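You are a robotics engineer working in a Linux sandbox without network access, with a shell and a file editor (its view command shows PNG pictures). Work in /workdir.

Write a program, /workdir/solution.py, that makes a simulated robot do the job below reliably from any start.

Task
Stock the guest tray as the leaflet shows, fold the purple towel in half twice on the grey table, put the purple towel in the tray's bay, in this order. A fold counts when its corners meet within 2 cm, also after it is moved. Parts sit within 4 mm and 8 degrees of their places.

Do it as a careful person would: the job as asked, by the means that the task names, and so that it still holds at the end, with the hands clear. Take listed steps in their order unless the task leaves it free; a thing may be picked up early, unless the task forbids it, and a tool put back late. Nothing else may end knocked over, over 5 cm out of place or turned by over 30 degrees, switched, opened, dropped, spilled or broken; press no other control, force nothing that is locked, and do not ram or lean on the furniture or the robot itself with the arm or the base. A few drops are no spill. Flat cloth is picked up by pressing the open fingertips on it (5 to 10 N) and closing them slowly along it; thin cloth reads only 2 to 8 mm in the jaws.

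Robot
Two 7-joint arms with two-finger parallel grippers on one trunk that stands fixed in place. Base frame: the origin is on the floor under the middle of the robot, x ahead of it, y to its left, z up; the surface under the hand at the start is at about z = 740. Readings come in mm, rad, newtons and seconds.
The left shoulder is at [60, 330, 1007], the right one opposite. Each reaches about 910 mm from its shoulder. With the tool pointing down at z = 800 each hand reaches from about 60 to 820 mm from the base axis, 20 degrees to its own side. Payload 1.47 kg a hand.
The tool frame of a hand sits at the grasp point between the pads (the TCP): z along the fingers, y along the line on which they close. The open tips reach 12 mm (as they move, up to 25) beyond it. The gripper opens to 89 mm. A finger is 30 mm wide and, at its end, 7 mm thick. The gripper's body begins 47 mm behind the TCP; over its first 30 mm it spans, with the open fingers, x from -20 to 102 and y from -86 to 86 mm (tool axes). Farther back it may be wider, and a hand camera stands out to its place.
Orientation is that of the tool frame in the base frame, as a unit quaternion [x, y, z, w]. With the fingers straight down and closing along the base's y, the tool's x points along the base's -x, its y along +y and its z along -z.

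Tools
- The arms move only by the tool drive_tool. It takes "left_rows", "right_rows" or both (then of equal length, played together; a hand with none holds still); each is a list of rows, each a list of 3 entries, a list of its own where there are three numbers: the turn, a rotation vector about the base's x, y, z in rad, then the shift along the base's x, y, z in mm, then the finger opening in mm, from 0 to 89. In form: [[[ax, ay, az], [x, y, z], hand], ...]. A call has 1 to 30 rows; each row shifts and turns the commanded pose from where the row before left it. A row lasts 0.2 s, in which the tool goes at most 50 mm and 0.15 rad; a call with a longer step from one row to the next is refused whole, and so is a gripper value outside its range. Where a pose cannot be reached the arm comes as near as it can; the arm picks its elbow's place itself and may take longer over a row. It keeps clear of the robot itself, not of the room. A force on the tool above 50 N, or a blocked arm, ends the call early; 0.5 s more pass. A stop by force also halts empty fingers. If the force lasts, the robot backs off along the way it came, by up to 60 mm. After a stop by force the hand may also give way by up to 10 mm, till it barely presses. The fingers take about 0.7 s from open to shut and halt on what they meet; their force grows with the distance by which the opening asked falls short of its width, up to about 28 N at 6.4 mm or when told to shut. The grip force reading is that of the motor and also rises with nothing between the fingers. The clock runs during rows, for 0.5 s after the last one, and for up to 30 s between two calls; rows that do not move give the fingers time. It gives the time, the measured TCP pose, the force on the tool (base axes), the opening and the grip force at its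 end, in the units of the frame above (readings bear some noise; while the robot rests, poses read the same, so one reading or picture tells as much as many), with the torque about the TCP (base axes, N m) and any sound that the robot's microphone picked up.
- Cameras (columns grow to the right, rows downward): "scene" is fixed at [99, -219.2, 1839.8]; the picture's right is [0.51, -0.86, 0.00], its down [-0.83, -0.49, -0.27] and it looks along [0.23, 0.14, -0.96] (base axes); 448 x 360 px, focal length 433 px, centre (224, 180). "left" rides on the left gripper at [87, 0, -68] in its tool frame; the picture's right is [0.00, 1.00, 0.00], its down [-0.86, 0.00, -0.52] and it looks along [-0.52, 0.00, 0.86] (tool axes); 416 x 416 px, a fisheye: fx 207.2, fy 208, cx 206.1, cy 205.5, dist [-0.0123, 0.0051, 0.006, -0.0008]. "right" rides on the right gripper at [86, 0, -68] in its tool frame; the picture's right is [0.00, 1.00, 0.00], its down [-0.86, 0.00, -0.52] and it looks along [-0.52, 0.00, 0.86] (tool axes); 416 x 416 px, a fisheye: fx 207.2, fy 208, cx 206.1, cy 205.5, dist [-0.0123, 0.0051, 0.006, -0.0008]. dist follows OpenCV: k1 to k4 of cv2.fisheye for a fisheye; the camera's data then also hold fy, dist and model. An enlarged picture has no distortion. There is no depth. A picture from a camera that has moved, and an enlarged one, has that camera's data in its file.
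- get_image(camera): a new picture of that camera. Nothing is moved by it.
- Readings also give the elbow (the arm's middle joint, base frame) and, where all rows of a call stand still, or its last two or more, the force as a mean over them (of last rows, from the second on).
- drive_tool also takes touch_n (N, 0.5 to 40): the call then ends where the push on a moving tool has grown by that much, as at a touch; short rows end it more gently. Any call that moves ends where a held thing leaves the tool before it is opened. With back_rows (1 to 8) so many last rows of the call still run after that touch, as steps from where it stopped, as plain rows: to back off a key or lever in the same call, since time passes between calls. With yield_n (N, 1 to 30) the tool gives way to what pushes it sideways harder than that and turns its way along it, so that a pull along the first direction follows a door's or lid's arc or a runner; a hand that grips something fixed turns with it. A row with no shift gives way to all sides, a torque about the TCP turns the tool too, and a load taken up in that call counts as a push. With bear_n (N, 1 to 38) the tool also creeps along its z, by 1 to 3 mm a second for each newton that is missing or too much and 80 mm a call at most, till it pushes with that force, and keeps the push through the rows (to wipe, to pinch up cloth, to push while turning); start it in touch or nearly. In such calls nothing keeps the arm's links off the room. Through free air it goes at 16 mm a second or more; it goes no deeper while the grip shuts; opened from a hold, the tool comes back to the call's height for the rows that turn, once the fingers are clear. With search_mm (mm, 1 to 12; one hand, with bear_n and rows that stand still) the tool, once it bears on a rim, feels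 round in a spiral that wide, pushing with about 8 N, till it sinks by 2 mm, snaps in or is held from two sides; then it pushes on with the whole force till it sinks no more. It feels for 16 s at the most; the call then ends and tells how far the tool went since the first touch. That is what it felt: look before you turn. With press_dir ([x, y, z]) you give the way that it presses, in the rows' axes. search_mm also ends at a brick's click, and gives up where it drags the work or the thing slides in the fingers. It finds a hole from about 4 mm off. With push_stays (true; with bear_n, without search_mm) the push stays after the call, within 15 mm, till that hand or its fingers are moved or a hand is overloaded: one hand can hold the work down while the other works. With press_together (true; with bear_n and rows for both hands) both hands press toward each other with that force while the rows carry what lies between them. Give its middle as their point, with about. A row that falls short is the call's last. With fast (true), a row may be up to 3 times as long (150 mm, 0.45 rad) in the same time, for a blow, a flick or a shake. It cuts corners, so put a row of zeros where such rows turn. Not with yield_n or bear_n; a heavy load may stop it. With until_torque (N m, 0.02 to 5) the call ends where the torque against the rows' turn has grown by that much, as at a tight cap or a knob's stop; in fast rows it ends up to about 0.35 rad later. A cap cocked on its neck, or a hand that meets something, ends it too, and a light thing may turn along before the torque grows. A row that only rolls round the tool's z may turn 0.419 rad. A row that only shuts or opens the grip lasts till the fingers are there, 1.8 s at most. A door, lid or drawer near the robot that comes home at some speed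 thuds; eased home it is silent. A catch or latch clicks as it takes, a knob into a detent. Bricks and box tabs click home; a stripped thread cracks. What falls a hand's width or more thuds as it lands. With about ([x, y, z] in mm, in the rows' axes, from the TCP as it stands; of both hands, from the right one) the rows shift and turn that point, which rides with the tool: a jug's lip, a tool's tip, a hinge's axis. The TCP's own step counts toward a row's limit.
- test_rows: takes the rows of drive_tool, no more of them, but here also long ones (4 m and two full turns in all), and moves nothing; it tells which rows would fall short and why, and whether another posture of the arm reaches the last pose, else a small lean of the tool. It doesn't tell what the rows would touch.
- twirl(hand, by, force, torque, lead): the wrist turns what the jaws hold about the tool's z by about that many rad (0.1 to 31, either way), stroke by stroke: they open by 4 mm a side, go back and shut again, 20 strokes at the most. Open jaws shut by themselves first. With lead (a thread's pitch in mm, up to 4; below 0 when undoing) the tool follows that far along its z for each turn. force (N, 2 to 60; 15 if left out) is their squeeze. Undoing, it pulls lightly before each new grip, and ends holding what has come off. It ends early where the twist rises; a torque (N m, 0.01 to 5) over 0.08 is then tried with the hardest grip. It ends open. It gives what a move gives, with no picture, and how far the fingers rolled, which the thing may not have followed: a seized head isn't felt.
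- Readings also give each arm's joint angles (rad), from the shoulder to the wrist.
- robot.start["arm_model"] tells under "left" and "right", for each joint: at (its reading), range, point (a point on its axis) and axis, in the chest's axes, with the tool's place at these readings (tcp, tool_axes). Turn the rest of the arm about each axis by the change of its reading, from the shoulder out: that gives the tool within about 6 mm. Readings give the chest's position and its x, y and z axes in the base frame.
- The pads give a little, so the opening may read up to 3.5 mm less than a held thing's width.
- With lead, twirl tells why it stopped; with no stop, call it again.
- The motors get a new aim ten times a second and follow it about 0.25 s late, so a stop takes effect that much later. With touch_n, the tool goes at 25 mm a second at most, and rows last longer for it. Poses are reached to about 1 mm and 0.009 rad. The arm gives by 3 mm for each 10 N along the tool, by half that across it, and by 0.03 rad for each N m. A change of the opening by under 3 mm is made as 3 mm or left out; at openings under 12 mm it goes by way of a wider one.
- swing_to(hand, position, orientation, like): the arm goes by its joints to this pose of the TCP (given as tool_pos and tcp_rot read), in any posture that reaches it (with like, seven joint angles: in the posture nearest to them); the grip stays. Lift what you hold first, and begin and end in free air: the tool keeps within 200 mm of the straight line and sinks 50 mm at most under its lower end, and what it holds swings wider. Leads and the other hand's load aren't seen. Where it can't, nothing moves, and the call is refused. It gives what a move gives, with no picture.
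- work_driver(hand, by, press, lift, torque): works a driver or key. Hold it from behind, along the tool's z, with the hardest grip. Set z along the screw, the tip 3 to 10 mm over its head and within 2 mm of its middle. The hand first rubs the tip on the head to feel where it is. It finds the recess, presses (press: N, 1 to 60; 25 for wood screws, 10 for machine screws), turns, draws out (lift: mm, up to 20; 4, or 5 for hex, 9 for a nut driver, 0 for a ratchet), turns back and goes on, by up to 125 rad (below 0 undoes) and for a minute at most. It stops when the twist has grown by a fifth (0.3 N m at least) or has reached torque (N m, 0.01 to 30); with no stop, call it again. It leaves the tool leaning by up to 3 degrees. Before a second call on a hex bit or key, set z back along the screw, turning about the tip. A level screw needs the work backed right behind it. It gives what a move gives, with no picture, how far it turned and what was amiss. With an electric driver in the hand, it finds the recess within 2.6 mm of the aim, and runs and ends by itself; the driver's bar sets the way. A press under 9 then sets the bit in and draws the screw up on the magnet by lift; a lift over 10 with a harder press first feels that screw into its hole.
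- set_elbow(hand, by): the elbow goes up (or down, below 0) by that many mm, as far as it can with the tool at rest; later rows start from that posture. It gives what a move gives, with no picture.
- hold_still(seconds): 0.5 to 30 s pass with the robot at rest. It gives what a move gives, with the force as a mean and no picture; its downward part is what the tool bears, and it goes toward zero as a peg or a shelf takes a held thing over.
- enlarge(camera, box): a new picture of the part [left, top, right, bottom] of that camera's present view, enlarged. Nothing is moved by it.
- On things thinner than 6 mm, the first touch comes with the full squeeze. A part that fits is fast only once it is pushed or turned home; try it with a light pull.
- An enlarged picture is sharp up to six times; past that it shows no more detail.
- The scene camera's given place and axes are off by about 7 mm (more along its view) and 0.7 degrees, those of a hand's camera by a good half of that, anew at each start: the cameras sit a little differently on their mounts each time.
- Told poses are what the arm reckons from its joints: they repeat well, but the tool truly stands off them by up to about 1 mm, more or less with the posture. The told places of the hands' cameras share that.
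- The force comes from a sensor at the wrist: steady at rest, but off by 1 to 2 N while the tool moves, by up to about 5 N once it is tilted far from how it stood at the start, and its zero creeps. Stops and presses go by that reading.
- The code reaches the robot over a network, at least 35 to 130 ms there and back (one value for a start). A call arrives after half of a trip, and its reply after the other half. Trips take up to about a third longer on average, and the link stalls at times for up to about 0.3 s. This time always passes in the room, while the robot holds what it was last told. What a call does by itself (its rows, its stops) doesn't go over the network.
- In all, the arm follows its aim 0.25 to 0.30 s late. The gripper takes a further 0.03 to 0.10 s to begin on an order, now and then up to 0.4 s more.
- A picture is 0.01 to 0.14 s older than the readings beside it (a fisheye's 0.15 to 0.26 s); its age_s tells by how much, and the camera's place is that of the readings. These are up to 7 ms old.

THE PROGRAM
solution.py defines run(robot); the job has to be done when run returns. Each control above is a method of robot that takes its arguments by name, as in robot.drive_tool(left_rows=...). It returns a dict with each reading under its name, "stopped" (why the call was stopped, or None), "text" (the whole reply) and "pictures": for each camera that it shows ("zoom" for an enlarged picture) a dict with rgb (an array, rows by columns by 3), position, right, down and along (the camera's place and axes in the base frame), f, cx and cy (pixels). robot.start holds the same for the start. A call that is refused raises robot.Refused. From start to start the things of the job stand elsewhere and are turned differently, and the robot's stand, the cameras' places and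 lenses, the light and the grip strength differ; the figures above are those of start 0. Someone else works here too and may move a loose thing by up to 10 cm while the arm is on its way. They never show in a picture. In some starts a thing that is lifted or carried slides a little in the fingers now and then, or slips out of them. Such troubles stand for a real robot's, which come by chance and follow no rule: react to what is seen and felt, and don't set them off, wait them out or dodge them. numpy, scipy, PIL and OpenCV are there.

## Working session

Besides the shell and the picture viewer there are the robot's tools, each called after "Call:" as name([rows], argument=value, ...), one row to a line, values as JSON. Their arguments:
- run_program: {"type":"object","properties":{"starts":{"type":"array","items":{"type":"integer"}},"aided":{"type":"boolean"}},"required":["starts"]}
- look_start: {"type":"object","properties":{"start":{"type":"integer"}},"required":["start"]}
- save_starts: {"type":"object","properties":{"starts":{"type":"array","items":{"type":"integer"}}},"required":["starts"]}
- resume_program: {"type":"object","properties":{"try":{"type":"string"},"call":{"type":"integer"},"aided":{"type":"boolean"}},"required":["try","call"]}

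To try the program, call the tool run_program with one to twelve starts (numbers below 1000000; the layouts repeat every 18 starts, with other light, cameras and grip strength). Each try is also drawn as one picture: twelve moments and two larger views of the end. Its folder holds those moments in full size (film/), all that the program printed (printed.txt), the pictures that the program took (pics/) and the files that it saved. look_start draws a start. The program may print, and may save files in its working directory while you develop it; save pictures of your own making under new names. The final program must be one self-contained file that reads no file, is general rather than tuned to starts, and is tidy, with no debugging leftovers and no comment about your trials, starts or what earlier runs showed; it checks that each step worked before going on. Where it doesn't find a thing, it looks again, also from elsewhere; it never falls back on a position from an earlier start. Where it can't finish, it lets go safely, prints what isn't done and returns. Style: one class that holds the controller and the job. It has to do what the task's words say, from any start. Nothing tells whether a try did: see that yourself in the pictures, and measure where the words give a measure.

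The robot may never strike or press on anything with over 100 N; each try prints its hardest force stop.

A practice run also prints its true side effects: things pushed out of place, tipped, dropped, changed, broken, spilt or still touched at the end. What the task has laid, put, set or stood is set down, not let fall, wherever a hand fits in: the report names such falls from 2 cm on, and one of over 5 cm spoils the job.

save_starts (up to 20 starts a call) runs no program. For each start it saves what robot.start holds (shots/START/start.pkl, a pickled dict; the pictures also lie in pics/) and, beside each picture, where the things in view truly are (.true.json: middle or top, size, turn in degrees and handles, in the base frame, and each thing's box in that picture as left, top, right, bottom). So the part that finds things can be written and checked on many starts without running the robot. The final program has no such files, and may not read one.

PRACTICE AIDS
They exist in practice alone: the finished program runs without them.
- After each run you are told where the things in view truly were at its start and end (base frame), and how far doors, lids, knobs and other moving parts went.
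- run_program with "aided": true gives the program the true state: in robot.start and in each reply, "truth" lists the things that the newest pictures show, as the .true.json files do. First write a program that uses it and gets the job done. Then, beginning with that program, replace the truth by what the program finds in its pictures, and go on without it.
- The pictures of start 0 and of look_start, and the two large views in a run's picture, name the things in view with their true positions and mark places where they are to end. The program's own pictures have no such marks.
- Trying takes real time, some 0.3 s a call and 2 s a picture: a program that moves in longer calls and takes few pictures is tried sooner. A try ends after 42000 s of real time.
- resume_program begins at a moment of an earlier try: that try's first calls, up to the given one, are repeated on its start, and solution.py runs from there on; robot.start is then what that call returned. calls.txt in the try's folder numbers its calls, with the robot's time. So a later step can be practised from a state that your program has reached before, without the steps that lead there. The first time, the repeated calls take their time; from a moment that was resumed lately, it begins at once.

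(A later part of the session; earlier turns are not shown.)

```bash
cd /workdir && cat src/a_*.py src/b_*.py
```

```text
"""Stock the guest tray, fold the purple towel twice and lay it in the tray's bay.

Lengths are in mm and angles in rad. A pose is a 4x4 matrix. Everything is found with the hand
cameras, by fitting the outlines of simple solid models to the edges in their pictures.
"""
from functools import lru_cache
from itertools import permutations, product
from types import SimpleNamespace

import cv2
import numpy as np
from scipy import fft, ndimage
from scipy.spatial.transform import Rotation

TABLE = 740.0
UP = np.array([0.0, 0.0, 1.0])
HANDS = ("left", "right")


# ---------------------------------------------------------------------------------------- geometry

def unit(vector):
    vector = np.asarray(vector, float)
    return vector / (np.linalg.norm(vector, axis=-1, keepdims=True) + 1e-12)


def wrap(angle):
    return (angle + np.pi) % (2 * np.pi) - np.pi


def heading(vector):
    return np.arctan2(vector[1], vector[0])


def turn(vector):
    return Rotation.from_rotvec(vector).as_matrix()


def turn_between(first, second):
    """The rotation vector, in base axes, that takes one pose's orientation to another's."""
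    return Rotation.from_matrix(second[:3, :3] @ first[:3, :3].T).as_rotvec()


def arc_between(first, second):
    """The shortest rotation vector that takes one direction to another."""
    axis = np.cross(first, second)
    return unit(axis) * np.arctan2(np.linalg.norm(axis), first @ second)


def frame(position=(0, 0, 0), rotation=np.eye(3)):
    pose = np.eye(4)
    pose[:3, :3], pose[:3, 3] = rotation, position
    return pose


def shifted(pose, shift):
    return frame(pose[:3, 3] + shift, pose[:3, :3])


def inverse(pose):
    return frame(-pose[:3, 3] @ pose[:3, :3], pose[:3, :3].T)


def outward(pose, points):
    """Points given in a pose's frame, as seen from outside it."""
    return np.asarray(points) @ pose[:3, :3].T + pose[:3, 3]


def inward(pose, points):
    return (np.asarray(points) - pose[:3, 3]) @ pose[:3, :3]


def block(x, y, z, radius=0):
    """An upright box with rounded corners, from its spans: middle, half sizes and radius."""
    spans = np.array([x, y, z], float)
    return np.r_[spans.mean(1), np.ptp(spans, axis=1) / 2, radius]


def box_corners(half):
    return np.array(list(product((-1, 1), repeat=3))) * half


def distance(blocks, points):
    """Signed distance from points to the nearest of some blocks."""
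    out = np.abs(points[..., None, :] - blocks[:, :3]) - blocks[:, 3:6]
    radius = blocks[:, 6]
    x, y, z = out[..., 0] + radius, out[..., 1] + radius, out[..., 2]
    side = np.hypot(np.maximum(x, 0), np.maximum(y, 0)) + np.minimum(np.maximum(x, y), 0) - radius
    return (np.hypot(np.maximum(side, 0), np.maximum(z, 0)) + np.minimum(np.maximum(side, z), 0)).min(-1)


def rim(length, width, z, radius=0, x=0, y=0):
    """The corners of a level rectangle with rounded corners."""
    angles = np.linspace(0, np.pi / 2, 7 if radius else 1)
    points = []
    for quarter, (sx, sy) in enumerate(((1, 1), (-1, 1), (-1, -1), (1, -1))):
        for angle in angles + quarter * np.pi / 2:
            points.append([x + sx * (length / 2 - radius) + radius * np.cos(angle),
                           y + sy * (width / 2 - radius) + radius * np.sin(angle), z])
    return np.array(points)


def circle(radius, z, x=0, y=0):
    return rim(2 * radius, 2 * radius, z, radius, x, y)


def along(corners, spacing):
    """Evenly spaced points on a closed polygon, and its direction at each."""
    steps = np.roll(corners, -1, 0) - corners
    lengths = np.linalg.norm(steps, axis=1)
    ends = np.cumsum(lengths)
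    places = np.arange(spacing / 2, ends[-1], spacing)
    side = np.searchsorted(ends, places)
    directions = unit(steps[side])
    return corners[side] + directions * (places - ends[side] + lengths[side])[:, None], directions


def surface_points(blocks, spacing):
    points = []
    for solid in blocks:
        for z in np.linspace(-solid[5], solid[5], int(2 * solid[5] / spacing) + 2):
            points.append(along(rim(*2 * solid[3:5], solid[2] + z, solid[6], *solid[:2]), spacing / 2)[0])
    return np.concatenate(points)


def fingertip(opening):
    """How far the fingertips reach beyond the TCP."""
    return float(np.interp(opening, [0, 15, 28, 44, 56, 70, 89], [24.6, 25.2, 25.1, 23.7, 22, 18.8, 12.5]))


def gripper_blocks(opening):
    """The gripper, its camera and the wrist, in the tool frame."""
    tip, gap = fingertip(opening), opening / 2
    blocks = [block((-20, 37), (-52, 52), (-150, -47), 15), block((30, 102), (-26, 26), (-112, -47)),
              block((-53, -30), (-25, 25), (-115, -75)), block((-52, 52), (-52, 52), (-290, -140), 50)]
    for side in (-1, 1):
        for wide, thick, near, far in ((15, 8, 0, 10), (15, 12, 10, 30), (16, 20, 30, 40), (19, 30, 40, 52),
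                                       (19, 41, 52, 85)):
            blocks.append(block((-wide, wide), (side * gap, side * (gap + thick)), (tip - far, tip - near)))
    return np.array(blocks)


# ------------------------------------------------------------------------------------------ models

def make_shape(blocks, hulls=(), lines=(), spacing=3.0, halo=1.5, **more):
    """Blocks give the bulk, hulls the silhouette and lines the edges that show from above."""
    blocks = np.array(blocks)
    return SimpleNamespace(blocks=blocks, hulls=[np.concatenate(hull) for hull in hulls], lines=list(lines),
                           half=(np.abs(blocks[:, :3]) + blocks[:, 3:6]).max(0), spacing=spacing, halo=halo, **more)


def make_thing(name, pose):
    return SimpleNamespace(name=name, shape=SHAPES[name], pose=pose, support=0.0, seen=0, rating=0.0)


BOTTLES = ("yellow", "pink", "green")
FLAT = ("dish", "rack", "soap")
ROUND = (*BOTTLES, "mug")
PARTS = (*FLAT, *ROUND)
GROUNDS = ("board", "towel", "tray")
# Ratings above which a thing is taken to be there, and above which there is no need to look further.
SURE, PLAIN = 0.3, 0.48
RINGS = ((87.5, 101.9), (123.1, 61.8), (51.9, 61.8))
SEATS = {"dish": (87.5, -85.7, 28), "rack": (87.5, -85.7, 26.5), "soap": (87.5, -85.7, 45), "mug": (87.5, -5.4, 48)}
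BAY = (-54.5, 0, 7)
SLATS = (-30, -10, 10, 30)
# Hue, its tolerance (both in degrees) and the least saturation, in Lab colours with the table as grey.
COLOURS = {"yellow": (89, 10, 0.45), "pink": (16, 22, 0.2), "green": (136, 20, 0.25), "mug": (-90, 22, 0.1),
           "soap": (69, 8, 0.39), "board": (70, 12, 0.18), "towel": (-48, 16, 0.22), "cream": (70, 60, 0.032)}
TRAY_BLOCKS = [block((-145, 145), (-125, 125), (0, 7)), block((30, 145), (-125, 125), (0, 24.5)),
               block((-145, -139), (-125, 125), (0, 24.5)), block((-145, 30), (119, 125), (0, 24.5)),
               block((-145, 30), (-125, -119), (0, 24.5))]
DECK_LINES = [circle(26.7, 24.6, 87.5, -5.4), rim(90.5, 60.3, 25, 0, 87.5, -85.7), rim(115, 173, 25, 0, 87.5, 38.3),
              *(circle(radius, 25.25, *ring) for ring in RINGS for radius in (20.7, 15.5))]
SHAPES = {
    "fingers": make_shape(
        [block((0, 1), (0, 1), (-99, -98))], spacing=1.5,
        hulls=[[rim(28.8, 6.5, 11.7, 0, -1.1, 49.05 * side), rim(28.8, 9, -12, 0, -1.1, 50.3 * side)] for side in (-1, 1)]),
    "tray": make_shape(TRAY_BLOCKS, [[rim(290, 250, 1), rim(290, 250, 24.5)]], DECK_LINES, halo=-1),
    "deck": make_shape(TRAY_BLOCKS, lines=DECK_LINES),
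    "board": make_shape([block((-150, 150), (-85, 85), (0, 9))], lines=[rim(300, 170, 9)], spacing=6.0, halo=-1),
    "leaflet": make_shape([block((0.5 * z - 3, 200), (-250, 250), (z, z + 30)) for z in range(0, 270, 30)]),
    "walls": make_shape([block((-900, 900), span, (0, 900)) for span in ((15, 500), (-1950, -1470))]),
    "towel": make_shape([block((-173, 173), (-123, 123), (0, 4))], halo=-9),
    "bundle": make_shape([block((-68, 68), (-50, 50), (-50, 50))]),
    "dish": make_shape(
        [block((-42.5, 42.5), (-28, 28), (-9, -6), 8)]
        + [block((-37, 37), (25.4 * side, 28 * side), (-9, 9)) for side in (-1, 1)]
        + [block((39.9 * side, 42.5 * side), (-23, 23), (-9, 9)) for side in (-1, 1)],
        hulls=[[rim(85, 56, 8.6, 8), rim(84, 55, -8, 8)]], lines=[rim(85, 56, 8.6, 8), rim(79.8, 50.8, 9, 6)]),
    "rack": make_shape(
        [block((x - 5, x + 5), (-22, 22), (0, 4.5)) for x in SLATS]
        + [block((-35, 35), (y - 3, y + 3), (-4.5, 0)) for y in (-15, 15)],
        lines=[rim(9.6, 43.8, 4.5, x=x) for x in SLATS]),
    "soap": make_shape(
        [block((-31, 31), (-20, 20), (-7, 7), 8), block((-25, 25), (-14, 14), (-13, 13), 3)],
        hulls=[[rim(45 + 17 * np.cos(a), 23 + 17 * np.cos(a), side * (5 + 8 * np.sin(a)), 0.1 + 8.5 * np.cos(a))
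                for a in np.linspace(0, np.pi / 2, 5) for side in (-1, 1)]]),
    "mug": make_shape(
        [block((-28.3, 28.3), (-28.3, 28.3), (20, 41), 28.3), block((-25, 25), (-25, 25), (-41, 20), 25)],
        hulls=[[circle(28.6, 41), circle(25, -41)]], lines=[circle(28.6, 41), circle(25.5, 41)]),
    **dict.fromkeys(BOTTLES, make_shape(
        [block((-14, 14), (-14, 14), (-41, 22), 14), block((-10, 10), (-10, 10), (22, 41), 10)],
        hulls=[[circle(13, -41), circle(14, -38), circle(14, 21), circle(10.4, 26)],
               [circle(10.3, 27), circle(10.3, 40.6)]],
        lines=[circle(10.3, 40.6)], spacing=2.0)),
}
```

```bash
cd /workdir && cat src/c_*.py src/e_*.py
```

```text
# ------------------------------------------------------------------------------------------ vision

# How far the shift and the turn of a free thing, and of one that rests level, may be from a guess.
FREE_DOUBT = (9, 9, 5, 0.1, 0.1, 0.3)
LEVEL_DOUBT = (9, 9, 0.01, 1e-4, 1e-4, 0.3)


def eye_pose(view):
    return view.tool @ view.camera.correction @ view.mount


def project(view, points):
    """Pixel places of points; those behind the camera land far outside the picture."""
    x, y, z = np.moveaxis(inward(eye_pose(view), points), -1, 0)
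    if view.fisheye is None:
        scale = 1 / np.maximum(z, 1e-3)
    else:
        off = np.hypot(x, y) + 1e-9
        angle = np.minimum(np.arctan2(off, z), 1.6)
        square, (k1, k2, k3, k4) = angle * angle, view.fisheye
        scale = angle * (1 + square * (k1 + square * (k2 + square * (k3 + square * k4)))) / off
    return np.stack([x * scale, y * scale], -1) * view.focal + view.centre


def sample(image, pixels):
    places = np.clip(pixels - 0.5, -9, 999).astype(np.float32)
    return cv2.remap(image, places, None, cv2.INTER_LINEAR)


def make_view(picture, camera, tool, opening):
    """A picture with its camera, in Lab colours, and the part of it that shows the room."""
    axes = Rotation.from_matrix(np.array([picture[name] for name in ("right", "down", "along")]).T).as_matrix()
    view = SimpleNamespace(mount=inverse(tool) @ frame(picture["position"], axes), camera=camera, tool=tool,
                           focal=np.array([picture["f"], picture.get("fy", picture["f"])]),
                           centre=np.array([picture["cx"], picture["cy"]]),
                           fisheye=np.array(picture["dist"]) if picture.get("model") else None)
    rgb = cv2.GaussianBlur(np.asarray(picture["rgb"], np.float32), (0, 0), 0.7)
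    rows, columns = np.indices(rgb.shape[:2])
    room = np.ones(rgb.shape[:2], np.uint8)
    if view.fisheye is not None:
        room[np.hypot(columns - view.centre[0], rows - view.centre[1]) > 1.07 * view.focal[0]] = 0
        room[rows > view.centre[1] + 0.6 * view.focal[1]] = 0
    for solid in (block((-60, 38), (-52, 52), (-48, -46)), *gripper_blocks(opening)[4:]):
        corners = solid[:3] + box_corners(solid[3:6] + 1)
        pixels = np.clip(project(view, outward(tool, corners)), -9999, 9999)
        cv2.fillConvexPoly(room, cv2.convexHull(pixels.astype(np.int32)), 0)
    view.room = cv2.erode(room, np.ones((5, 5), np.uint8), borderValue=0).astype(np.float32)
    if camera.grey is None:
        camera.grey = table_grey(view, rgb)
    view.rgb = rgb * (0.55 / camera.grey)
    view.lab = cv2.cvtColor(np.clip(view.rgb * 0.75, 0, 1), cv2.COLOR_RGB2Lab)
    view.exposed = ((view.lab[..., 0] > 5) & (rgb.max(2) < 240)).astype(np.float32)
    view.colours = {}
    return view


def table_grey(view, rgb):
    """The colour of the grey table in a wide picture: the commonest of its pale colours."""
    ground = ground_grid(eye_pose(view)[:2, 3], 260, 5, TABLE)
    pixels = project(view, ground)
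    colours = sample(rgb, pixels)[sample(view.room, pixels) > 0.5]
    pale = colours[(np.ptp(colours, axis=1) < 0.27 * colours.max(1)) & (colours.max(1) > 60)]
    pale = pale[pale.sum(1) >= np.percentile(pale.sum(1), 35)]
    return np.median(pale, 0).astype(np.float32)


def ground_grid(middle, reach, cell, z):
    """A level grid of points; x grows with the column and y with the row."""
    x, y = np.meshgrid(*(at + np.arange(-far, far + cell / 2, cell) for at, far in zip(middle, np.ones(2) * reach)))
    return np.stack([x, y, np.full_like(x, z, float)], -1)


def outline(shape, eye):
    """Points and directions of the edges that a shape shows to an eye in its own frame."""
    loops = [line for line in shape.lines if eye[2] > line[0, 2] + 5 or not shape.hulls]
    for hull in shape.hulls:
        rays = hull - eye
        ahead = unit(rays.mean(0))
        right = unit(np.cross(ahead, [0.31, 0.55, 0.13]))
        flat = rays @ np.c_[right, np.cross(ahead, right)] / np.maximum(rays @ ahead, 1)[:, None]
        loops.append(hull[cv2.convexHull(flat.astype(np.float32), returnPoints=False)[:, 0]])
    points, directions = zip(*(along(loop, shape.spacing) for loop in loops))
    return np.concatenate(points), np.concatenate(directions)


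def in_sight(view, points, thing, others):
    """Which points on a thing are hidden neither by the gripper, nor by itself or others."""
    seen = sample(view.room, project(view, points)[None])[0] > 0.5
    eye = eye_pose(view)[:3, 3]
    rays = points[:, None] + unit(eye - points)[:, None] * np.r_[2.5, 5, 8:130:7][:, None]
    for other in [thing] + [other for other in others if other is not thing]:
        local = inward(other.pose, rays[seen])
        near = (np.abs(local) < other.shape.half + 3).all(-1)
        hidden = np.zeros(near.shape, bool)
        hidden[near] = distance(other.shape.blocks, local[near]) < (-0.7 if other is thing else other.shape.halo)
        seen[seen] = ~hidden.any(1)
    return seen


def match_edges(view, thing, others, reach):
    """For each visible point of a thing's outline, the likeliest edge within reach in a picture.

    Gives the points, the growth of their image offset per mm, that offset and the edge's clearness.
    """
    points, directions = outline(thing.shape, inward(thing.pose, eye_pose(view)[:3, 3]))
    points, directions = outward(thing.pose, points), directions @ thing.pose[:3, :3].T
    seen = in_sight(view, points, thing, others)
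    if seen.sum() < 8:
        return None
    points, directions = points[seen], directions[seen]
    pixels = project(view, points)
    slopes = project(view, points[:, None] + np.eye(3)) - pixels[:, None]
    tangents = unit(np.einsum("ni,nij->nj", directions, slopes))
    normals = tangents[:, ::-1] * [-1, 1]
    growth = np.einsum("nij,nj->ni", slopes, normals)
    span = max(2.0, reach * np.median(np.linalg.norm(growth, axis=1)))
    steps = np.arange(-np.ceil(span) - 2, np.ceil(span) + 3)
    strips = [sample(view.lab, (pixels + side * tangents)[:, None] + normals[:, None] * steps[:, None])
              for side in (-1.5, 0, 1.5)]
    across = np.linalg.norm(np.gradient(sum(strips) / 3, axis=1), axis=2)
    lengthwise = np.linalg.norm(strips[2] - strips[0], axis=2) / 3
    before, middle, after = across[:, :-2], across[:, 1:-1], across[:, 2:]
    strength = np.maximum(middle - 1.5 * lengthwise[:, 1:-1], 0) ** 2
    clearness = strength / (strength + 0.8 ** 2) * ((middle >= before) & (middle > after))
    best = np.argmax(clearness * middle ** 0.3 * np.exp(-2 * (steps[1:-1] / span) ** 2), axis=1)
    before, middle, after, clearness = (v[np.arange(len(best)), best] for v in (before, middle, after, clearness))
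    offset = steps[1:-1][best] + np.clip((after - before) / (2 * (2 * middle - before - after) + 1e-6), -1, 1)
    return points, growth, offset, clearness


def fit(things, views, others=(), reaches=(5, 3, 2, 1.2, 1), doubt=FREE_DOUBT, axes=np.eye(3), camera=None):
    """Move things until their outlines lie on the edges in the views, and rate each by its support.

    doubt tells how far shift and turn, in the given axes, may depart from the first guess. With a
    camera, the place of that camera on its hand is found too.
    """
    size = 6 * len(things) + 6
    stiffness = np.diag(1 / np.r_[np.tile(doubt, len(things)), np.ones(6)] ** 2)
    frames = np.kron(np.eye(size // 3), axes)
    stiffness = frames @ stiffness @ frames.T
    if camera:
        stiffness[-6:, -6:] = camera.stiffness
    gone = np.zeros(size)
    for reach in reaches:
        equations, offsets, weights, spans = [], [], [], []
        for index, thing in enumerate(things):
            support = count = 0
            for view in views:
                matches = match_edges(view, thing, others, reach)
                if matches is None:
                    continue
                points, growth, offset, clearness = matches
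                scale = np.linalg.norm(growth, axis=1)
                noise = np.hypot(0.4, 0.2 * scale)
                rows = np.zeros((len(points), size))
                rows[:, 6 * index:6 * index + 6] = np.c_[growth, np.cross(points - thing.pose[:3, 3], growth)]
                if view.camera is camera:
                    local = growth @ view.tool[:3, :3]
                    rows[:, -6:] = -np.c_[local, np.cross(inward(view.tool, points), local)]
                equations.append(rows / noise[:, None])
                offsets.append(offset / noise)
                weights.append(clearness / 6)
                spans.append(np.maximum(1, reach * scale / noise / 3))
                support += np.sum(clearness * np.exp(-(offset / noise / 2.5) ** 2))
                count += len(points)
            thing.support, thing.seen = support / (count + 15), count
        if not equations:
            return None
        equations, offsets, weights, spans = map(np.concatenate, (equations, offsets, weights, spans))
        step = np.zeros(size)
        for tighten in (2, 1, 1, 1):
            weighted = equations.T * (weights / (1 + ((equations @ step - offsets) / spans / tighten) ** 2))
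            firmness = weighted @ equations + stiffness
            step = np.linalg.solve(firmness, weighted @ offsets - stiffness @ gone)
        gone += step
        for thing, move in zip(things, step.reshape(-1, 6)):
            thing.pose = frame(thing.pose[:3, 3] + move[:3], turn(move[3:]) @ thing.pose[:3, :3])
        if camera:
            camera.correction = frame(step[-6:-3], turn(step[-3:])) @ camera.correction
    return firmness[-6:, -6:]


def calibrate_on_fingers(views):
    """Find a camera's place from its open fingers, which alone stay dark in all its wide pictures."""
    view = SimpleNamespace(**vars(views[0]))
    camera = view.camera
    lightness = np.minimum(np.max([each.lab[..., 0] for each in views], 0), 30)
    view.lab, view.room = np.dstack([lightness] * 3), np.ones_like(view.room)
    fingers = make_thing("fingers", view.tool)
    camera.stiffness = np.diag(1 / np.array([6, 4, 6, 0.002, 0.002, 0.003]) ** 2)
    firmness = fit([fingers], [view], reaches=(14, 10, 7, 5, 3, 2, 1), doubt=[1e-4] * 3 + [1e-6] * 3, camera=camera)
    if fingers.support > 0.35:
        camera.stiffness = 4 * firmness
    else:
        camera.correction = np.eye(4)


# The room that the hands need between the flat towel and other things.
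TOWEL_ROOM = {"board": 12, "tray": 30, "leaflet": 30}
# By the towel's number of layers: how high it may lie, and the opening that holds a ridge of it without creasing it.
THICKNESS = {1: 9, 2: 17, 4: 32}
SQUEEZE = {1: 0, 2: 12}
# The least width that the jaws read when they hold all its layers.
HELD = {1: 2.2, 2: 6.4, 4: 8.8}
FOLD = dict(reach=50, more=7, ahead=2, shift=10, narrow=3)
# The folded towel is scooped up along its diagonal, at this offset from where its four corners meet.
DIAGONAL = np.array([0.8, -0.6, 0])
SCOOP = np.array([54.0, -38, 0])
CARRY = dict(lean=0.2, opening=79, bear=9, over=2, until=60)
# How far along the diagonal and how high the fingertips go, to lift it without dragging and to lay it flat again.
LIFTING = ((16, 27), (34, 55), (44, 150))
LAYING = ((120, 170), (105, 140), (63, 82), (22, 44), (0, 32))


def towel_lack(pose, things, brink):
    """How much room the flat towel lacks at a pose: for the fingers, the cameras and the bent left arm."""
    length, width, _ = 2 * SHAPES["towel"].half
    edges = outward(pose, along(rim(length, width, 4), 20)[0])
    cameras = outward(pose, ground_grid((0, 0), (length / 2 - 13, width / 2 + 87), 20, 70).reshape(-1, 3))
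    reach = np.linalg.norm((outward(pose, [[43 - length / 2, width / 2 - 15, 0]]) - SHOULDERS["left"])[:, :2], axis=1)
    lacks = [brink + 2 - edges[:, 0], 5 - gaps(cameras, things), 312 - reach]
    lacks += [TOWEL_ROOM.get(thing.name, 30) - gaps(edges, [thing]) for thing in things]
    return np.linalg.norm(np.maximum(np.concatenate(lacks), 0), 4)


def towel_spot(towel, things, brink):
    """Where the flat towel should lie to be folded, or None if it lies well enough."""
    sides = [thing for thing in things if thing.name != "leaflet"]
    spot = min((frame((brink + 6 + towel.shape.half[0], y, TABLE)) for y in range(-300, 300, 4)),
               key=lambda pose: towel_lack(pose, sides, brink) + abs((pose - towel.pose)[1, 3]) / 40)
    return spot if towel_lack(towel.pose, things, brink) > towel_lack(spot, things, brink) + 7 else None


def room_spot(towel, tool, opening, things, brink):
    """Where the folded towel should lie for the right hand to have room at a pose on it, or None if it has."""
    gripper = outward(tool, gripper_points(opening))
    tips = gripper[gripper[:, 2] < TABLE + 12]
    edges = outward(towel.pose, along(rim(SHAPES["towel"].half[0], towel.size[1], 4), 20)[0])

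    def lack(shift):
        lacks = [9 - gaps(gripper + shift, things), 3 - gaps(edges + shift, things),
                 brink + 8 - (tips + shift)[:, 0], brink - (edges + shift)[:, 0]]
        return np.concatenate(lacks).max()

    def cost(shift):
        far = max(np.linalg.norm((towel.corners[0] + shift - SHOULDERS["right"])[:2]) - 600, 0)
        return max(lack(shift), 0) + max(lack(0.8 * shift), 0) / 2 + np.linalg.norm(shift) / 25 + far / 8

    best = min((turn(UP * angle) @ [length, 0, 0]
                for angle, length in product(np.radians(np.arange(-105, 106, 15)), range(20, 151, 15))), key=cost)
    return shifted(towel.pose, best) if lack(np.zeros(3)) > max(lack(best), 0) + 3 else None


def pinching(tip, direction, side, lean, opening=0):
    """The tool pose that has a fingertip at a point, the other finger being behind it along a direction.

    The fingers lean into that direction, and the camera stands out to its left (side 1) or right (-1).
    """
    tool = pointing_down(tip, heading(direction) + side * np.pi / 2, np.cross(direction, UP) * lean)
    return shifted(backed(tool, fingertip(opening)), -opening / 2 * (direction * np.cos(lean) + UP * np.sin(lean)))


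def closing(opening, squeeze):
    """Openings that shut the jaws slowly, down to a squeeze."""
    return [*np.arange(max(squeeze, 8) + 3.4, opening - 3, 3.4)[::-1], squeeze, squeeze]


def at_height(point, height):
    return np.array([*point[:2], TABLE + height])


def laying(tray, side, way):
    """Tool poses that trail the hanging towel into the bay, along it one way or the other, and their direction."""
    goal = tray @ frame(BAY, turn(UP * (way * np.pi / 2 + 0.07)))
    last, direction = outward(goal, SCOOP + [-79, 65, 0]), goal[:3, :3] @ DIAGONAL
    return [pinching(last + direction * out + UP * up, direction, side, CARRY["lean"], 14) for out, up in LAYING], direction
```

```bash
cd /workdir && cat src/d_find.py
```

```text
def colour_map(view, name):
    """How much each pixel has the colour of a thing, from 0 to 1."""
    if name not in view.colours:
        hue, tolerance, saturation = COLOURS[name]
        light, a, b = np.moveaxis(view.lab, -1, 0)
        off = np.abs(wrap(np.arctan2(b, a) - np.radians(hue))) / np.radians(tolerance)
        vivid = np.hypot(a, b) / (light + 16) / saturation
        share = np.clip(2.5 - 2 * off, 0, 1) * np.clip(5 * vivid - 4.5, 0, 1) * (light > 4)
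        view.colours[name] = share.astype(np.float32)
    return view.colours[name]


def mosaic(views, name, ground):
    """How much the points of a grid have the colour of a thing, as a mean over views."""
    total, count = 0, 0.2
    for view in views:
        pixels = project(view, ground)
        room = sample(view.room, pixels)
        total, count = total + room * sample(colour_map(view, name), pixels), count + room
    return total / count


def peaks(scores, count, apart):
    """Layer, row and column of the best few separate maxima in a stack of score maps."""
    best, found = scores.max(0), []
    for _ in range(count):
        row, column = np.unravel_index(best.argmax(), best.shape)
        found.append((scores[:, row, column].argmax(), row, column))
        best[max(row - apart, 0):row + apart + 1, max(column - apart, 0):column + apart + 1] = -9
    return found


def spectra(stencils, shape):
    """Fourier transforms that slide centred stencils over a map of some shape."""
    half = stencils.shape[1] // 2
    padded = np.zeros((len(stencils), *(fft.next_fast_len(side + half + 1) for side in shape)), np.complex64)
    padded[:, :2 * half + 1, :2 * half + 1] = stencils
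    return fft.fft2(np.roll(padded, (-half, -half), (1, 2))).conj()


def slide(transforms, field):
    spectrum = fft.fft2(field.astype(np.complex64), transforms.shape[1:])
    return np.array([fft.ifft2(spectrum * each)[:len(field), :field.shape[1]].real for each in transforms])


def outline_scores(points, directions, views, ground, yaws):
    """How well a level outline, at each yaw and place of a grid, meets edges that run its way."""
    cell = ground[0, 1, 0] - ground[0, 0, 0]
    size = int(np.linalg.norm(points[:, :2], axis=1).max() / cell) + 2
    stencils = np.zeros((len(yaws), 2 * size + 1, 2 * size + 1), np.complex64)
    for stencil, spin in zip(stencils, np.exp(1j * yaws)):
        places = (points[:, 0] + 1j * points[:, 1]) * spin / cell + size * (1 + 1j)
        normals = 1j * (directions[:, 0] + 1j * directions[:, 1]) * spin
        np.add.at(stencil, (np.rint(places.imag).astype(int), np.rint(places.real).astype(int)), normals ** 2)
    transforms = spectra(stencils / len(points), ground.shape[:2])
    scores, cover = np.zeros((len(yaws), *ground.shape[:2]), np.float32), 0.7
    for view in views:
        pixels = project(view, ground)
        weight = sample(view.room, pixels) * np.clip(2.2 * unit(eye_pose(view)[:3, 3] - ground)[..., 2] - 0.9, 0, 1)
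        down, across = np.gradient(sample(view.lab, pixels), axis=(0, 1))
        field = ((across + 1j * down) ** 2).sum(2)
        field = ndimage.gaussian_filter(field / (np.abs(field) + 1.2 ** 2) * weight, 0.7)
        for score, match in zip(scores, slide(transforms, field)):
            score += 0.25 * match + 0.75 * cv2.dilate(match, np.ones((5, 5), np.uint8))
        cover = cover + ndimage.uniform_filter(weight, size)
    return scores / cover.astype(np.float32)


def beside(thing, points, margin):
    """Which points lie off the ground that a level thing covers."""
    return (np.abs(inward(thing.pose, points)) > thing.shape.half + margin)[..., :2].any(-1)


def outline_guesses(name, views, zone, others):
    """Level poses within a zone at which a flat thing's outline shows."""
    shape = SHAPES[name]
    points, directions = outline(shape, np.array([0, 0, 5000.0]))
    top = 5 if name == "soap" else points[:, 2].max()
    middle = (points.max(0) + points.min(0)) * [0.5, 0.5, 0] + UP * top
    large = name in ("tray", "board")
    yaws = np.radians(np.arange(0, 360 if name == "tray" else 180, 3 if large else 6))
    ground = ground_grid(*zone, 3 if large else 2, TABLE + top)
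    if not large:
        heights = ground_height(ground.reshape(-1, 3), others).reshape(ground.shape[:2])
        ground[..., 2] += shape.half[2] + np.maximum(heights - TABLE, 7)
    scores = outline_scores(points - middle, directions, views, ground, yaws)
    if name in COLOURS:
        scores *= 0.2 + ndimage.uniform_filter(mosaic(views, name, ground), int(shape.half[1] / 2))
    for thing in others:
        if thing.name == "leaflet":
            scores *= inward(thing.pose, ground)[..., 0] < -12
        elif thing.name == "tray" and large:
            scores *= beside(thing, ground, 10)
    return [frame(ground[row, column], turn(UP * yaws[layer])) @ frame(-middle)
            for layer, row, column in peaks(scores, 3, 10)]


def colour_guesses(name, views, zone):
    """Standing and lying poses within a zone that would fill a round thing with its colour."""
    radius = SHAPES[name].half[0]
    standing = np.mean([mosaic(views, name, ground_grid(*zone, 2, TABLE + z)) for z in (25, 45, 65, 85)], 0)
    ground = ground_grid(*zone, 2, TABLE + 4 + radius)
    flat = mosaic(views, name, ground)
    guesses = [frame([*ground[row, column, :2], TABLE + 48])
               for _, row, column in peaks(cv2.GaussianBlur(standing, (0, 0), radius / 4)[None], 2, 12)
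               if standing[row, column] > 0.25]
    yaws = np.radians(np.arange(0, 180, 7.5))
    stencils = np.array([(np.abs(ground_grid((0, 0), 50, 2, 0) @ turn(UP * yaw)) < [41, radius, 1]).all(2)
                         for yaw in yaws])
    scores = slide(spectra(stencils / stencils.sum((1, 2), keepdims=True), flat.shape), flat)
    for layer, row, column in peaks(scores, 2, 25):
        if scores[layer, row, column] > 0.3:
            guesses += [frame(ground[row, column], turn(UP * yaws[layer]) @ turn([0, way * np.pi / 2, 0]))
                        for way in (-1, 1)]
    return guesses


def colour_share(thing, colour, views, others):
    """The share of a thing's visible outside that has a colour, glare and deep shade left aside."""
    hits = count = 0
    for view in views:
        points, _ = outline(thing.shape, inward(thing.pose, eye_pose(view)[:3, 3]))
        points = outward(thing.pose, points)
        points = points[in_sight(view, points, thing, others)]
        if len(points):
            inside = project(view, 0.75 * points + 0.25 * thing.pose[:3, 3])[None]
            hits += sample(colour_map(view, colour) * view.exposed, inside).sum()
            count += sample(view.exposed, inside).sum()
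    return (hits + 2) / (count + 5)


def rating(thing, views, others):
    """How well a fitted thing agrees with the views; above SURE it is taken to be there."""
    share = colour_share(thing, thing.name, views, others) if thing.name in COLOURS else 1
    if thing.name == "dish":
        share = 1 - colour_share(thing, "board", views, others)
    return thing.support * min(1, share / 0.6)


def refit(name, pose, views, others, reaches=(7, 5, 3, 2, 1.2), **options):
    """A thing fitted to the views from a first guess, with its rating."""
    thing, others = make_thing(name, pose), [other for other in others if other.name != name]
    options.setdefault("doubt", FREE_DOUBT if name in PARTS else LEVEL_DOUBT)
    fit([thing], views, others, reaches, **options)
    thing.rating = rating(thing, views, others)
    return thing


def refit_expected(name, pose, views, others, departures, **options):
    """Like refit, for a part that is expected close to a pose but may have made one of some departures."""
    expected = refit(name, pose, views, others, (3, 2, 1.2, 1), **options)
    departed = best_of(refit(name, departure @ pose, views, others, **options) for departure in departures)
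    return departed if departed.rating > 1.12 * expected.rating else expected


def ground_height(points, things):
    """The height of the table, with the board, towel or tray on it, under each of some points."""
    heights = np.full(len(points), TABLE)
    for ground in (thing for thing in things if thing.name in GROUNDS):
        blocks = ground.shape.blocks
        over = (np.abs(inward(ground.pose, points)[:, None] - blocks[:, :3]) < blocks[:, 3:6])[..., :2].all(2)
        heights += (over * (blocks[:, 2] + blocks[:, 5])).max(1)
    return heights


def levelled(name, pose, others):
    """The nearest pose in which a part rests level on the ground under its middle."""
    axis, half = pose[:3, 2], SHAPES[name].half
    standing = abs(axis[2]) > 0.7
    rotation = turn(arc_between(axis, UP * np.sign(axis[2]) if standing else unit(axis * [1, 1, 0]))) @ pose[:3, :3]
    height = ground_height(pose[None, :3, 3], others)[0] + (half[2] if standing else half[0] - 3 * (name == "mug"))
    return frame([*pose[:2, 3], height], rotation)


def refit_resting(name, pose, views, others):
    """Like refit, but a part is tried both level and leaning, as it does over the board's edge."""
    tries = [refit(name, pose, views, others)]
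    level = levelled(name, tries[0].pose, others)
    if name in FLAT:
        tries += [refit(name, level @ frame(rotation=turn(lean)), views, others)
                  for lean in ([0.22, 0, 0], [-0.22, 0, 0], [0, 0.22, 0], [0, -0.22, 0])]
    best = best_of(tries)
    resting = refit(name, level, views, others, doubt=LEVEL_DOUBT)
    if resting.rating > 0.88 * best.rating:
        return resting
    points = outward(best.pose, surface_points(best.shape.blocks, 8))
    sunk = (ground_height(points, [other for other in others if other.name != "tray"]) - points[:, 2]).max()
    best.pose = shifted(best.pose, UP * np.clip(sunk - 1, 0, 4))
    return best


def best_of(things):
    return max(things, key=lambda thing: thing.rating)


def find(name, views, zone, others, hints=()):
    """A thing as found within a zone (middle and reach) or at one of some likely poses; see its rating."""
    if name in ROUND:
        guesses = [levelled(name, guess, others) for guess in colour_guesses(name, views, zone)]
    else:
        guesses = outline_guesses(name, views, zone, others)
    found = [refit(name, guess, views, others) for guess in guesses] or [make_thing(name, frame([*zone[0], TABLE]))]
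    best = refit_resting(name, best_of(found).pose, views, others) if name in PARTS else best_of(found)
    return best_of([best, *(refit(name, hint, views, others) for hint in hints)])


def find_seats(tray, views):
    """Where the leaflet puts each part, in the tray's frame; a bottle goes into the ring of its colour."""
    def agreement(rings):
        return sum(mosaic(views, name, outward(tray.pose, circle(18, 25, *ring))[None]).mean()
                   for name, ring in zip(BOTTLES, rings))
    rings = max(permutations(RINGS), key=agreement)
    places = {**SEATS, **{name: (*ring, 48) for name, ring in zip(BOTTLES, rings)}}
    return {name: frame(place) for name, place in places.items()}


def find_leaflet(views, tray):
    """The leaflet, from where its cream and brown paper begins behind the other things."""
    ground, yaws = ground_grid((660, -100), (140, 520), 4, TABLE + 2), np.radians(np.arange(-20, 21, 2.0))
    paper = np.maximum(mosaic(views, "cream", ground), mosaic(views, "board", ground)) * beside(tray, ground, 30)
    x, y, _ = np.moveaxis(np.array([ground_grid((0, 0), 272, 4, 0) @ turn(UP * yaw) for yaw in yaws]), -1, 0)
    stencils = 2.0 * ((x > 2) & (x < 40) & (np.abs(y) < 210)) - ((np.abs(x) < 40) & (np.abs(y) < 250))
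    layer, row, column = peaks(slide(spectra(stencils, paper.shape), paper), 1, 1)[0]
    return make_thing("leaflet", frame([*ground[row, column, :2], TABLE], turn(UP * yaws[layer])))


def find_walls(views):
    """The walls beside the table, from where its grey gives way to cream on the left."""
    ground, surplus = ground_grid((500, 580), (160, 180), 4, TABLE), 0
    for view in views:
        pixels = project(view, ground)
        surplus = surplus + (sample(view.room, pixels) * (sample(colour_map(view, "cream"), pixels) - 0.6)).sum(1)
    return make_thing("walls", frame([500, ground[np.cumsum(surplus).argmin(), 0, 1], TABLE]))


def find_brink(views):
    """The x of the table's near edge, where the dark floor gives way to it."""
    ground = ground_grid((260, -100), (120, 400), 2, TABLE)
    total, count = 0, 0.1
    for view in views:
        pixels = project(view, ground)
        room = sample(view.room, pixels)
        total, count = total + room * sample(view.lab[..., 0], pixels), count + room
    light = np.median(total / count, 0)
    rise = np.diff(light[:-10]).argmax()
    return ground[0, rise + (light[rise:] > 0.9 * light[rise + 8]).argmax(), 0]


def find_towel(views, height, yaw=None):
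    """The towel with its size and corners (near left, near right, far right, far left), or None."""
    ground = ground_grid((450, -100), (300, 600), 2, TABLE + height)
    purple = cv2.morphologyEx((mosaic(views, "towel", ground) > 0.5).astype(np.uint8), cv2.MORPH_OPEN, np.ones((3, 3)))
    joined = cv2.morphologyEx(purple, cv2.MORPH_CLOSE, np.ones((23, 23)))
    borders, _ = cv2.findContours(joined, cv2.RETR_EXTERNAL, cv2.CHAIN_APPROX_NONE)
    border = max(borders, key=cv2.contourArea, default=None)
    if border is None or cv2.contourArea(border) < 800:
        return None
    points = ground[border[:, 0, 1], border[:, 0, 0]]
    yaw = wrap(4 * np.radians(cv2.minAreaRect(border)[2])) / 4 if yaw is None else yaw
    axes = frame(rotation=turn(UP * yaw))
    local, corners = inward(axes, points), []
    for diagonal in np.array([[-1, 1, 0], [-1, -1, 0], [1, -1, 0], [1, 1, 0]]):
        corner = local[(local @ diagonal).argmax()].copy()
        inside = (corner - local) * diagonal
        for axis in (0, 1):
            edge = (inside[:, axis] < 12) & (np.abs(inside[:, 1 - axis] - 32) < 20)
            corner[axis] = local[edge, axis].mean() if edge.any() else corner[axis]
        corners.append(corner - 1.5 * diagonal)
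    corners = outward(axes, corners)
    ahead = corners[2] + corners[3] - corners[0] - corners[1]
    towel = make_thing("towel", frame([*corners.mean(0)[:2], TABLE], turn(UP * heading(ahead))))
    towel.corners, towel.border = corners, points
    towel.size = np.ptp(inward(towel.pose, points), axis=0)[:2] - 4
    towel.rating = 4 * cv2.contourArea(border) / np.prod(towel.size + 4)
    return towel


def towel_misfit(towel, views, height):
    """How long a stretch shows ground just inside the towel's known border, or purple just outside it."""
    diagonals = np.sign(inward(towel.pose, towel.corners))[:, :2] @ towel.pose[:3, :2].T
    inner, outer = (along(towel.corners * [1, 1, 0] + margin * diagonals, 4)[0] + UP * TABLE for margin in (-12, 12))
    stretch = 0
    for view in views:
        bare, purple = view.room * (colour_map(view, "towel") < 0.3), view.room * (colour_map(view, "towel") > 0.7)
        stretch += 4 * sample(bare, project(view, inner + UP * height / 3)[None]).sum()
        stretch += 4 * sample(purple, project(view, outer + [[UP * 0], [UP * height]])).min(0).sum()
    return stretch
```

```bash
cd /workdir && cat src/d_plan.py
```

```text
# ---------------------------------------------------------------------------------------- planning

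SHOULDERS = {"left": np.array([60.0, 330, 1007]), "right": np.array([60.0, -330, 1007])}
# Where the tools wait and where they look over the table from, and which way their cameras stand out.
PARKING = {"left": (300, 480, 60), "right": (340, -540, 0)}
SURVEY = {"left": ((400, 330, -90), (363, 400, 0), (363, 230, 0), (363, 60, 0), (400, 140, 90), (400, 350, 90)),
          "right": ((440, -150, 90), (430, -340, 90), (400, -400, 0), (430, -480, -90), (430, -300, -90),
                    (450, -100, -90))}
PARTS_ZONE = ((410, 240), (230, 400))
TRAY_ZONE = ((430, -400), (260, 340))
TABLE_ZONE = ((430, -20), (260, 660))
# How far below its top a flat part is gripped.
GRIP_DEPTH = {"dish": 10, "rack": 7, "soap": 16}
# The height above the table that the fingertips keep over the rim round a flat part's seat.
TIP_FLOOR = {"dish": 26, "rack": 38.5, "soap": 38.5}
# How far a part may be from its seat, sideways, in height and in angle.
PLAY = {name: np.array([3.2, 4, 0.11] if name in ("rack", "soap") else [4.5, 4.5, 0.12]) for name in PARTS}
# The height above which nothing stands but the leaflet.
CLEAR = TABLE + 108


def pointing_down(position, camera_heading, lean=(0, 0, 0)):
    return frame(position, turn(lean) @ turn(UP * camera_heading) @ np.diag([1.0, -1, -1]))


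def bearing(hand, position):
    return heading(position - SHOULDERS[hand])


def posture(hand, pose):
    """A tool's lean, and its swivel, which is 0 when the camera points away from the shoulder."""
    lean = arc_between(-UP, pose[:3, 2])
    return lean, wrap(heading(turn(-lean) @ pose[:3, 0]) - bearing(hand, pose[:3, 3]))


def glide(hand, start, end, count):
    """Poses on a straight line, turning the way round that the wrist allows."""
    (lean, swivel), (last_lean, last_swivel) = posture(hand, start), posture(hand, end)
    poses = []
    for share in np.linspace(0, 1, count + 1)[1:]:
        position = start[:3, 3] + share * (end - start)[:3, 3]
        poses.append(pointing_down(position, bearing(hand, position) + swivel + share * (last_swivel - swivel),
                                   lean + share * (last_lean - lean)))
    return poses


def backed(pose, by):
    return pose @ frame(UP * -by)


def strain(hand, pose):
    """How awkward a tool pose is for an arm; infinite if it is plainly out of reach."""
    lean, swivel = posture(hand, pose)
    wrist = backed(pose, 250)[:3, 3] - SHOULDERS[hand]
    reach = np.hypot(*wrist[:2])
    if abs(swivel) > 2.75 or reach > 690 or np.linalg.norm(lean) > (0.65 if hand == "left" else 1.3):
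        return np.inf
    leaning_in = max(0, pose[:2, 2] @ wrist[:2] / reach)
    return ((swivel / 2.4) ** 4 + np.linalg.norm(lean) + 3 * lean @ lean + (max(0, reach - 620) / 50) ** 2
            + leaning_in * max(0, 450 - reach) / 25)


@lru_cache(None)
def gripper_points(opening):
    blocks = gripper_blocks(opening)
    return np.concatenate([surface_points(blocks[:4], 36), surface_points(blocks[4:], 16)])


def forearm_points(pose):
    """How far to either side the forearm may bulge out above a tool."""
    return backed(pose, 250)[:3, 3] + [[0, 125, 50], [0, -125, 50]]


def gaps(points, things):
    """The distance from each point to the nearest thing, as far as it is under 50 mm."""
    nearest = np.full(len(points), 50.0)
    for thing in things:
        local = inward(thing.pose, points)
        near = (np.abs(local) < thing.shape.half + 50).all(1)
        nearest[near] = np.minimum(nearest[near], distance(thing.shape.blocks, local[near]))
    return nearest


def crowding(pose, opening, things):
    """How little room the gripper has at a pose; infinite if it would touch something."""
    local = gripper_points(round(opening))
    points, allowance = outward(pose, local), 5 * (local[:, 2] < -20)
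    if gaps(forearm_points(pose), things).min() < 0:
        return np.inf
    floor = np.minimum(points[:, 2] - TABLE, gaps(points, [thing for thing in things if thing.name in GROUNDS]))
    side = (gaps(points, [thing for thing in things if thing.name not in GROUNDS]) - allowance / 2).min()
    if (floor - allowance).min() < 1 or side < 1.5:
        return np.inf
    return 4 * max(0, 1 - side / 14) ** 2


def grip(point, closing, down, pitch, width, depth):
    """A tool pose, pitched about its closing line, whose fingers shut on a width and reach past a point."""
    approach = turn(closing * pitch) @ down
    reach = (depth - 15 * abs(np.sin(pitch))) / np.cos(pitch)
    rotation = np.c_[np.cross(closing, approach), closing, approach]
    return frame(point + approach * (reach - fingertip(width)), rotation)


def grips(thing):
    """Ways to take a part as it lies: the tool's pose, the width met, the most room round it and how poor the hold is."""
    pose, half, found = thing.pose, thing.shape.half, []
    if thing.name in FLAT:
        top = outward(pose, UP * half[2])
        for axis, way, aside, pitch, share in product((1, 0), (1, -1), (0, 9, -9), (0, 0.2, -0.2, 0.4, -0.4), (1, 0.7)):
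            width, depth = 2 * half[axis], share * GRIP_DEPTH[thing.name]
            if share == 1 or abs(pitch) < 0.3:
                take = grip(top + aside * pose[:3, 1 - axis], way * pose[:3, axis], -pose[:3, 2], pitch, width, depth)
                found.append((take, width, 89 - width, 0.08 * abs(aside) + 8 * abs(pitch) + 8 * (1 - share) + 9 * (width > 76)))
        if thing.name == "rack":
            found += [(grip(top, way * pose[:3, 0], -pose[:3, 2], 0, 30, 4), 30, 3.5, 9) for way in (1, -1)]
    elif pose[2, 2] > 0.7:
        point, width = outward(pose, UP * (26 if thing.name == "mug" else 14)), 2 * half[0]
        for yaw, pitch in product(np.radians(np.arange(0, 360, 15)), (0, 0.4, -0.4)):
            closing = unit(np.cross(pose[:3, 2], turn(UP * yaw)[0]))
            found.append((grip(point, closing, -pose[:3, 2], pitch, width, 11 + 12 * abs(pitch)), width, 16, 0))
    else:
        point, width = outward(pose, UP * 8), 2 * half[0]
        for pitch, way, roll in product((-0.35, 0, 0.35, 0.6, 0.8, 1.0), (1, -1), (0, 0.3, -0.3)):
            down = turn(pose[:3, 2] * roll) @ -UP
            closing, depth = way * unit(np.cross(pose[:3, 2], down)), min(half[0] - 3.5, 20) - 20 * abs(roll)
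            found.append((grip(point, closing, down, way * pitch, width, depth), width, 16, 25 * abs(roll)))
    return found


def turns_of(name, pose, alike=True):
    """A pose turned about its upright; if alike, only as the part's symmetry makes it look the same."""
    step = 180 if alike and name in FLAT else 15
    return [pose @ frame(rotation=turn(UP * yaw)) for yaw in np.radians(np.arange(0, 360, step))]


def nearest_turn(name, goal, pose):
    """Of the poses that a part's symmetry makes the same as a goal, the one nearest to a pose."""
    if name in FLAT:
        return min(turns_of(name, goal), key=lambda each: np.linalg.norm(turn_between(pose, each)))
    return frame(goal[:3, 3], turn(arc_between(pose[:3, 2], goal[:3, 2])) @ pose[:3, :3])


def misfit(name, pose, goal):
    """How far a part is from a goal, sideways, in height and in angle, its symmetry set aside."""
    error = (pose - goal)[:3, 3]
    angle = np.linalg.norm(turn_between(pose, nearest_turn(name, goal, pose)))
    return np.array([np.hypot(*error[:2]), abs(error[2]), angle])


def free_spots(thing, things, shunned):
    """A few standing poses for a part on clear ground that both hands reach, the best first.

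    shunned gives poses to stay away from, each with a distance.
    """
    name, half = thing.name, thing.shape.half
    lying = name in ROUND and thing.pose[2, 2] < 0.7
    under = circle(np.hypot(half[0], half[2 if lying else 1]) + 7, TABLE + 15)
    standing = [other for other in things if other.name not in ("board", "towel")]
    # The towel keeps a lying bottle from rolling, but is a poor floor for a standing one.
    on_towel = -3 if lying else 1 if name in FLAT else 3
    rated, spots = [], []
    for x, y in product(range(330, 511, 15), range(-150, 261, 15)):
        heights = ground_height(under + [x, y, 0], things) - TABLE
        room = gaps(under + [x, y, 0], standing).min()
        reach = max(np.hypot(x - shoulder[0], y - shoulder[1]) for shoulder in SHOULDERS.values())
        if np.ptp(heights) < (5 if name in FLAT else 1) and heights.max() < 10 and room > 7 and reach < 660:
            cost = np.ptp(heights) / 2 + (heights.max() == 4) * on_towel + (50 - room) / 10 + np.hypot(x - 410, y - 40) / 120
            rated.append((cost, (x, y, TABLE + heights.max() + half[2])))
    for _, place in sorted(rated):
        if len(spots) < 4 and all(np.linalg.norm(pose[:3, 3] - place) > apart for pose, apart in shunned):
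            spots.append(frame(place))
            shunned = [*shunned, (spots[-1], 50)]
    return spots


def placings(plan, place, others, direct):
    """Ways to set down in its seat, or at a free spot, what a hand holds as planned, the best first.

    A round part that is held too squarely from the side to be stood up is laid down again, its top toward the right arm.
    """
    options, goals, extra = [], turns_of(plan.name, place, direct), 0 if direct else 4
    if direct and plan.name in FLAT:
        others = [other for other in others if other.name not in FLAT]
    lay = not direct and plan.name in ROUND and plan.hold[2, 2] > (-0.7 if plan.hand == "left" else -0.3)
    if lay:
        lying = levelled(plan.name, frame(place[:3, 3], pointing_down(UP, 0)[:3, :3] @ plan.hold[:3, :3]), others)
        goals, extra = [frame(lying[:3, 3], goal[:3, :3] @ lying[:3, :3]) for goal in goals], 14
    for goal in sorted(goals, key=lambda goal: strain(plan.hand, goal @ inverse(plan.hold)))[:16]:
        put = goal @ inverse(plan.hold)
        cost = strain(plan.hand, put) + 0.15 * abs(posture(plan.hand, put)[1] - posture(plan.hand, plan.take)[1])
        if np.isfinite(cost):
            cost += crowding(shifted(put, UP * 3), plan.width + plan.slack / 2, others)
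        if np.isfinite(cost):
            cost += plan.cost + extra + 2 * lay * goal[:3, 2] @ unit((goal[:3, 3] - SHOULDERS["right"]) * [1, 1, 0])
            options.append(SimpleNamespace(**{**vars(plan), "cost": cost, "goal": goal, "put": put, "direct": direct}))
    return sorted(options, key=lambda option: option.cost)


def takings(hand, thing, others):
    """Ways for a hand to take a part, the best first."""
    options, grounds = [], [other for other in others if other.name in GROUNDS]
    for take, width, room, cost in grips(thing):
        cost += strain(hand, take)
        if np.isfinite(cost):
            cost, slack = min((cost + crowding(take, width + slack, others) + (16 - slack) / 6, slack)
                              for slack in {min(16, room), min(10, room)})
        if np.isfinite(cost) and np.isfinite(crowding(shifted(take, UP), width, grounds)):
            options.append(SimpleNamespace(name=thing.name, hand=hand, cost=cost, take=take, width=width, slack=slack,
                                           hold=inverse(take) @ thing.pose))
    return sorted(options, key=lambda option: option.cost)


def raised(pose, plan=None):
    """A tool pose, lifted if need be until the gripper and what it holds pass over everything."""
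    points = gripper_points(50)
    if plan:
        points = np.r_[points, outward(plan.hold, box_corners(SHAPES[plan.name].half))]
    return shifted(pose, UP * max(0, CLEAR - outward(pose, points)[:, 2].min()))


def route(hand, start, end, plan=None):
    """Poses that lead up, across and down from one pose to another."""
    across = glide(hand, raised(start, plan), raised(end, plan), 5)
    return [raised(pose, plan) for pose in (start, *across)] + [end]
```

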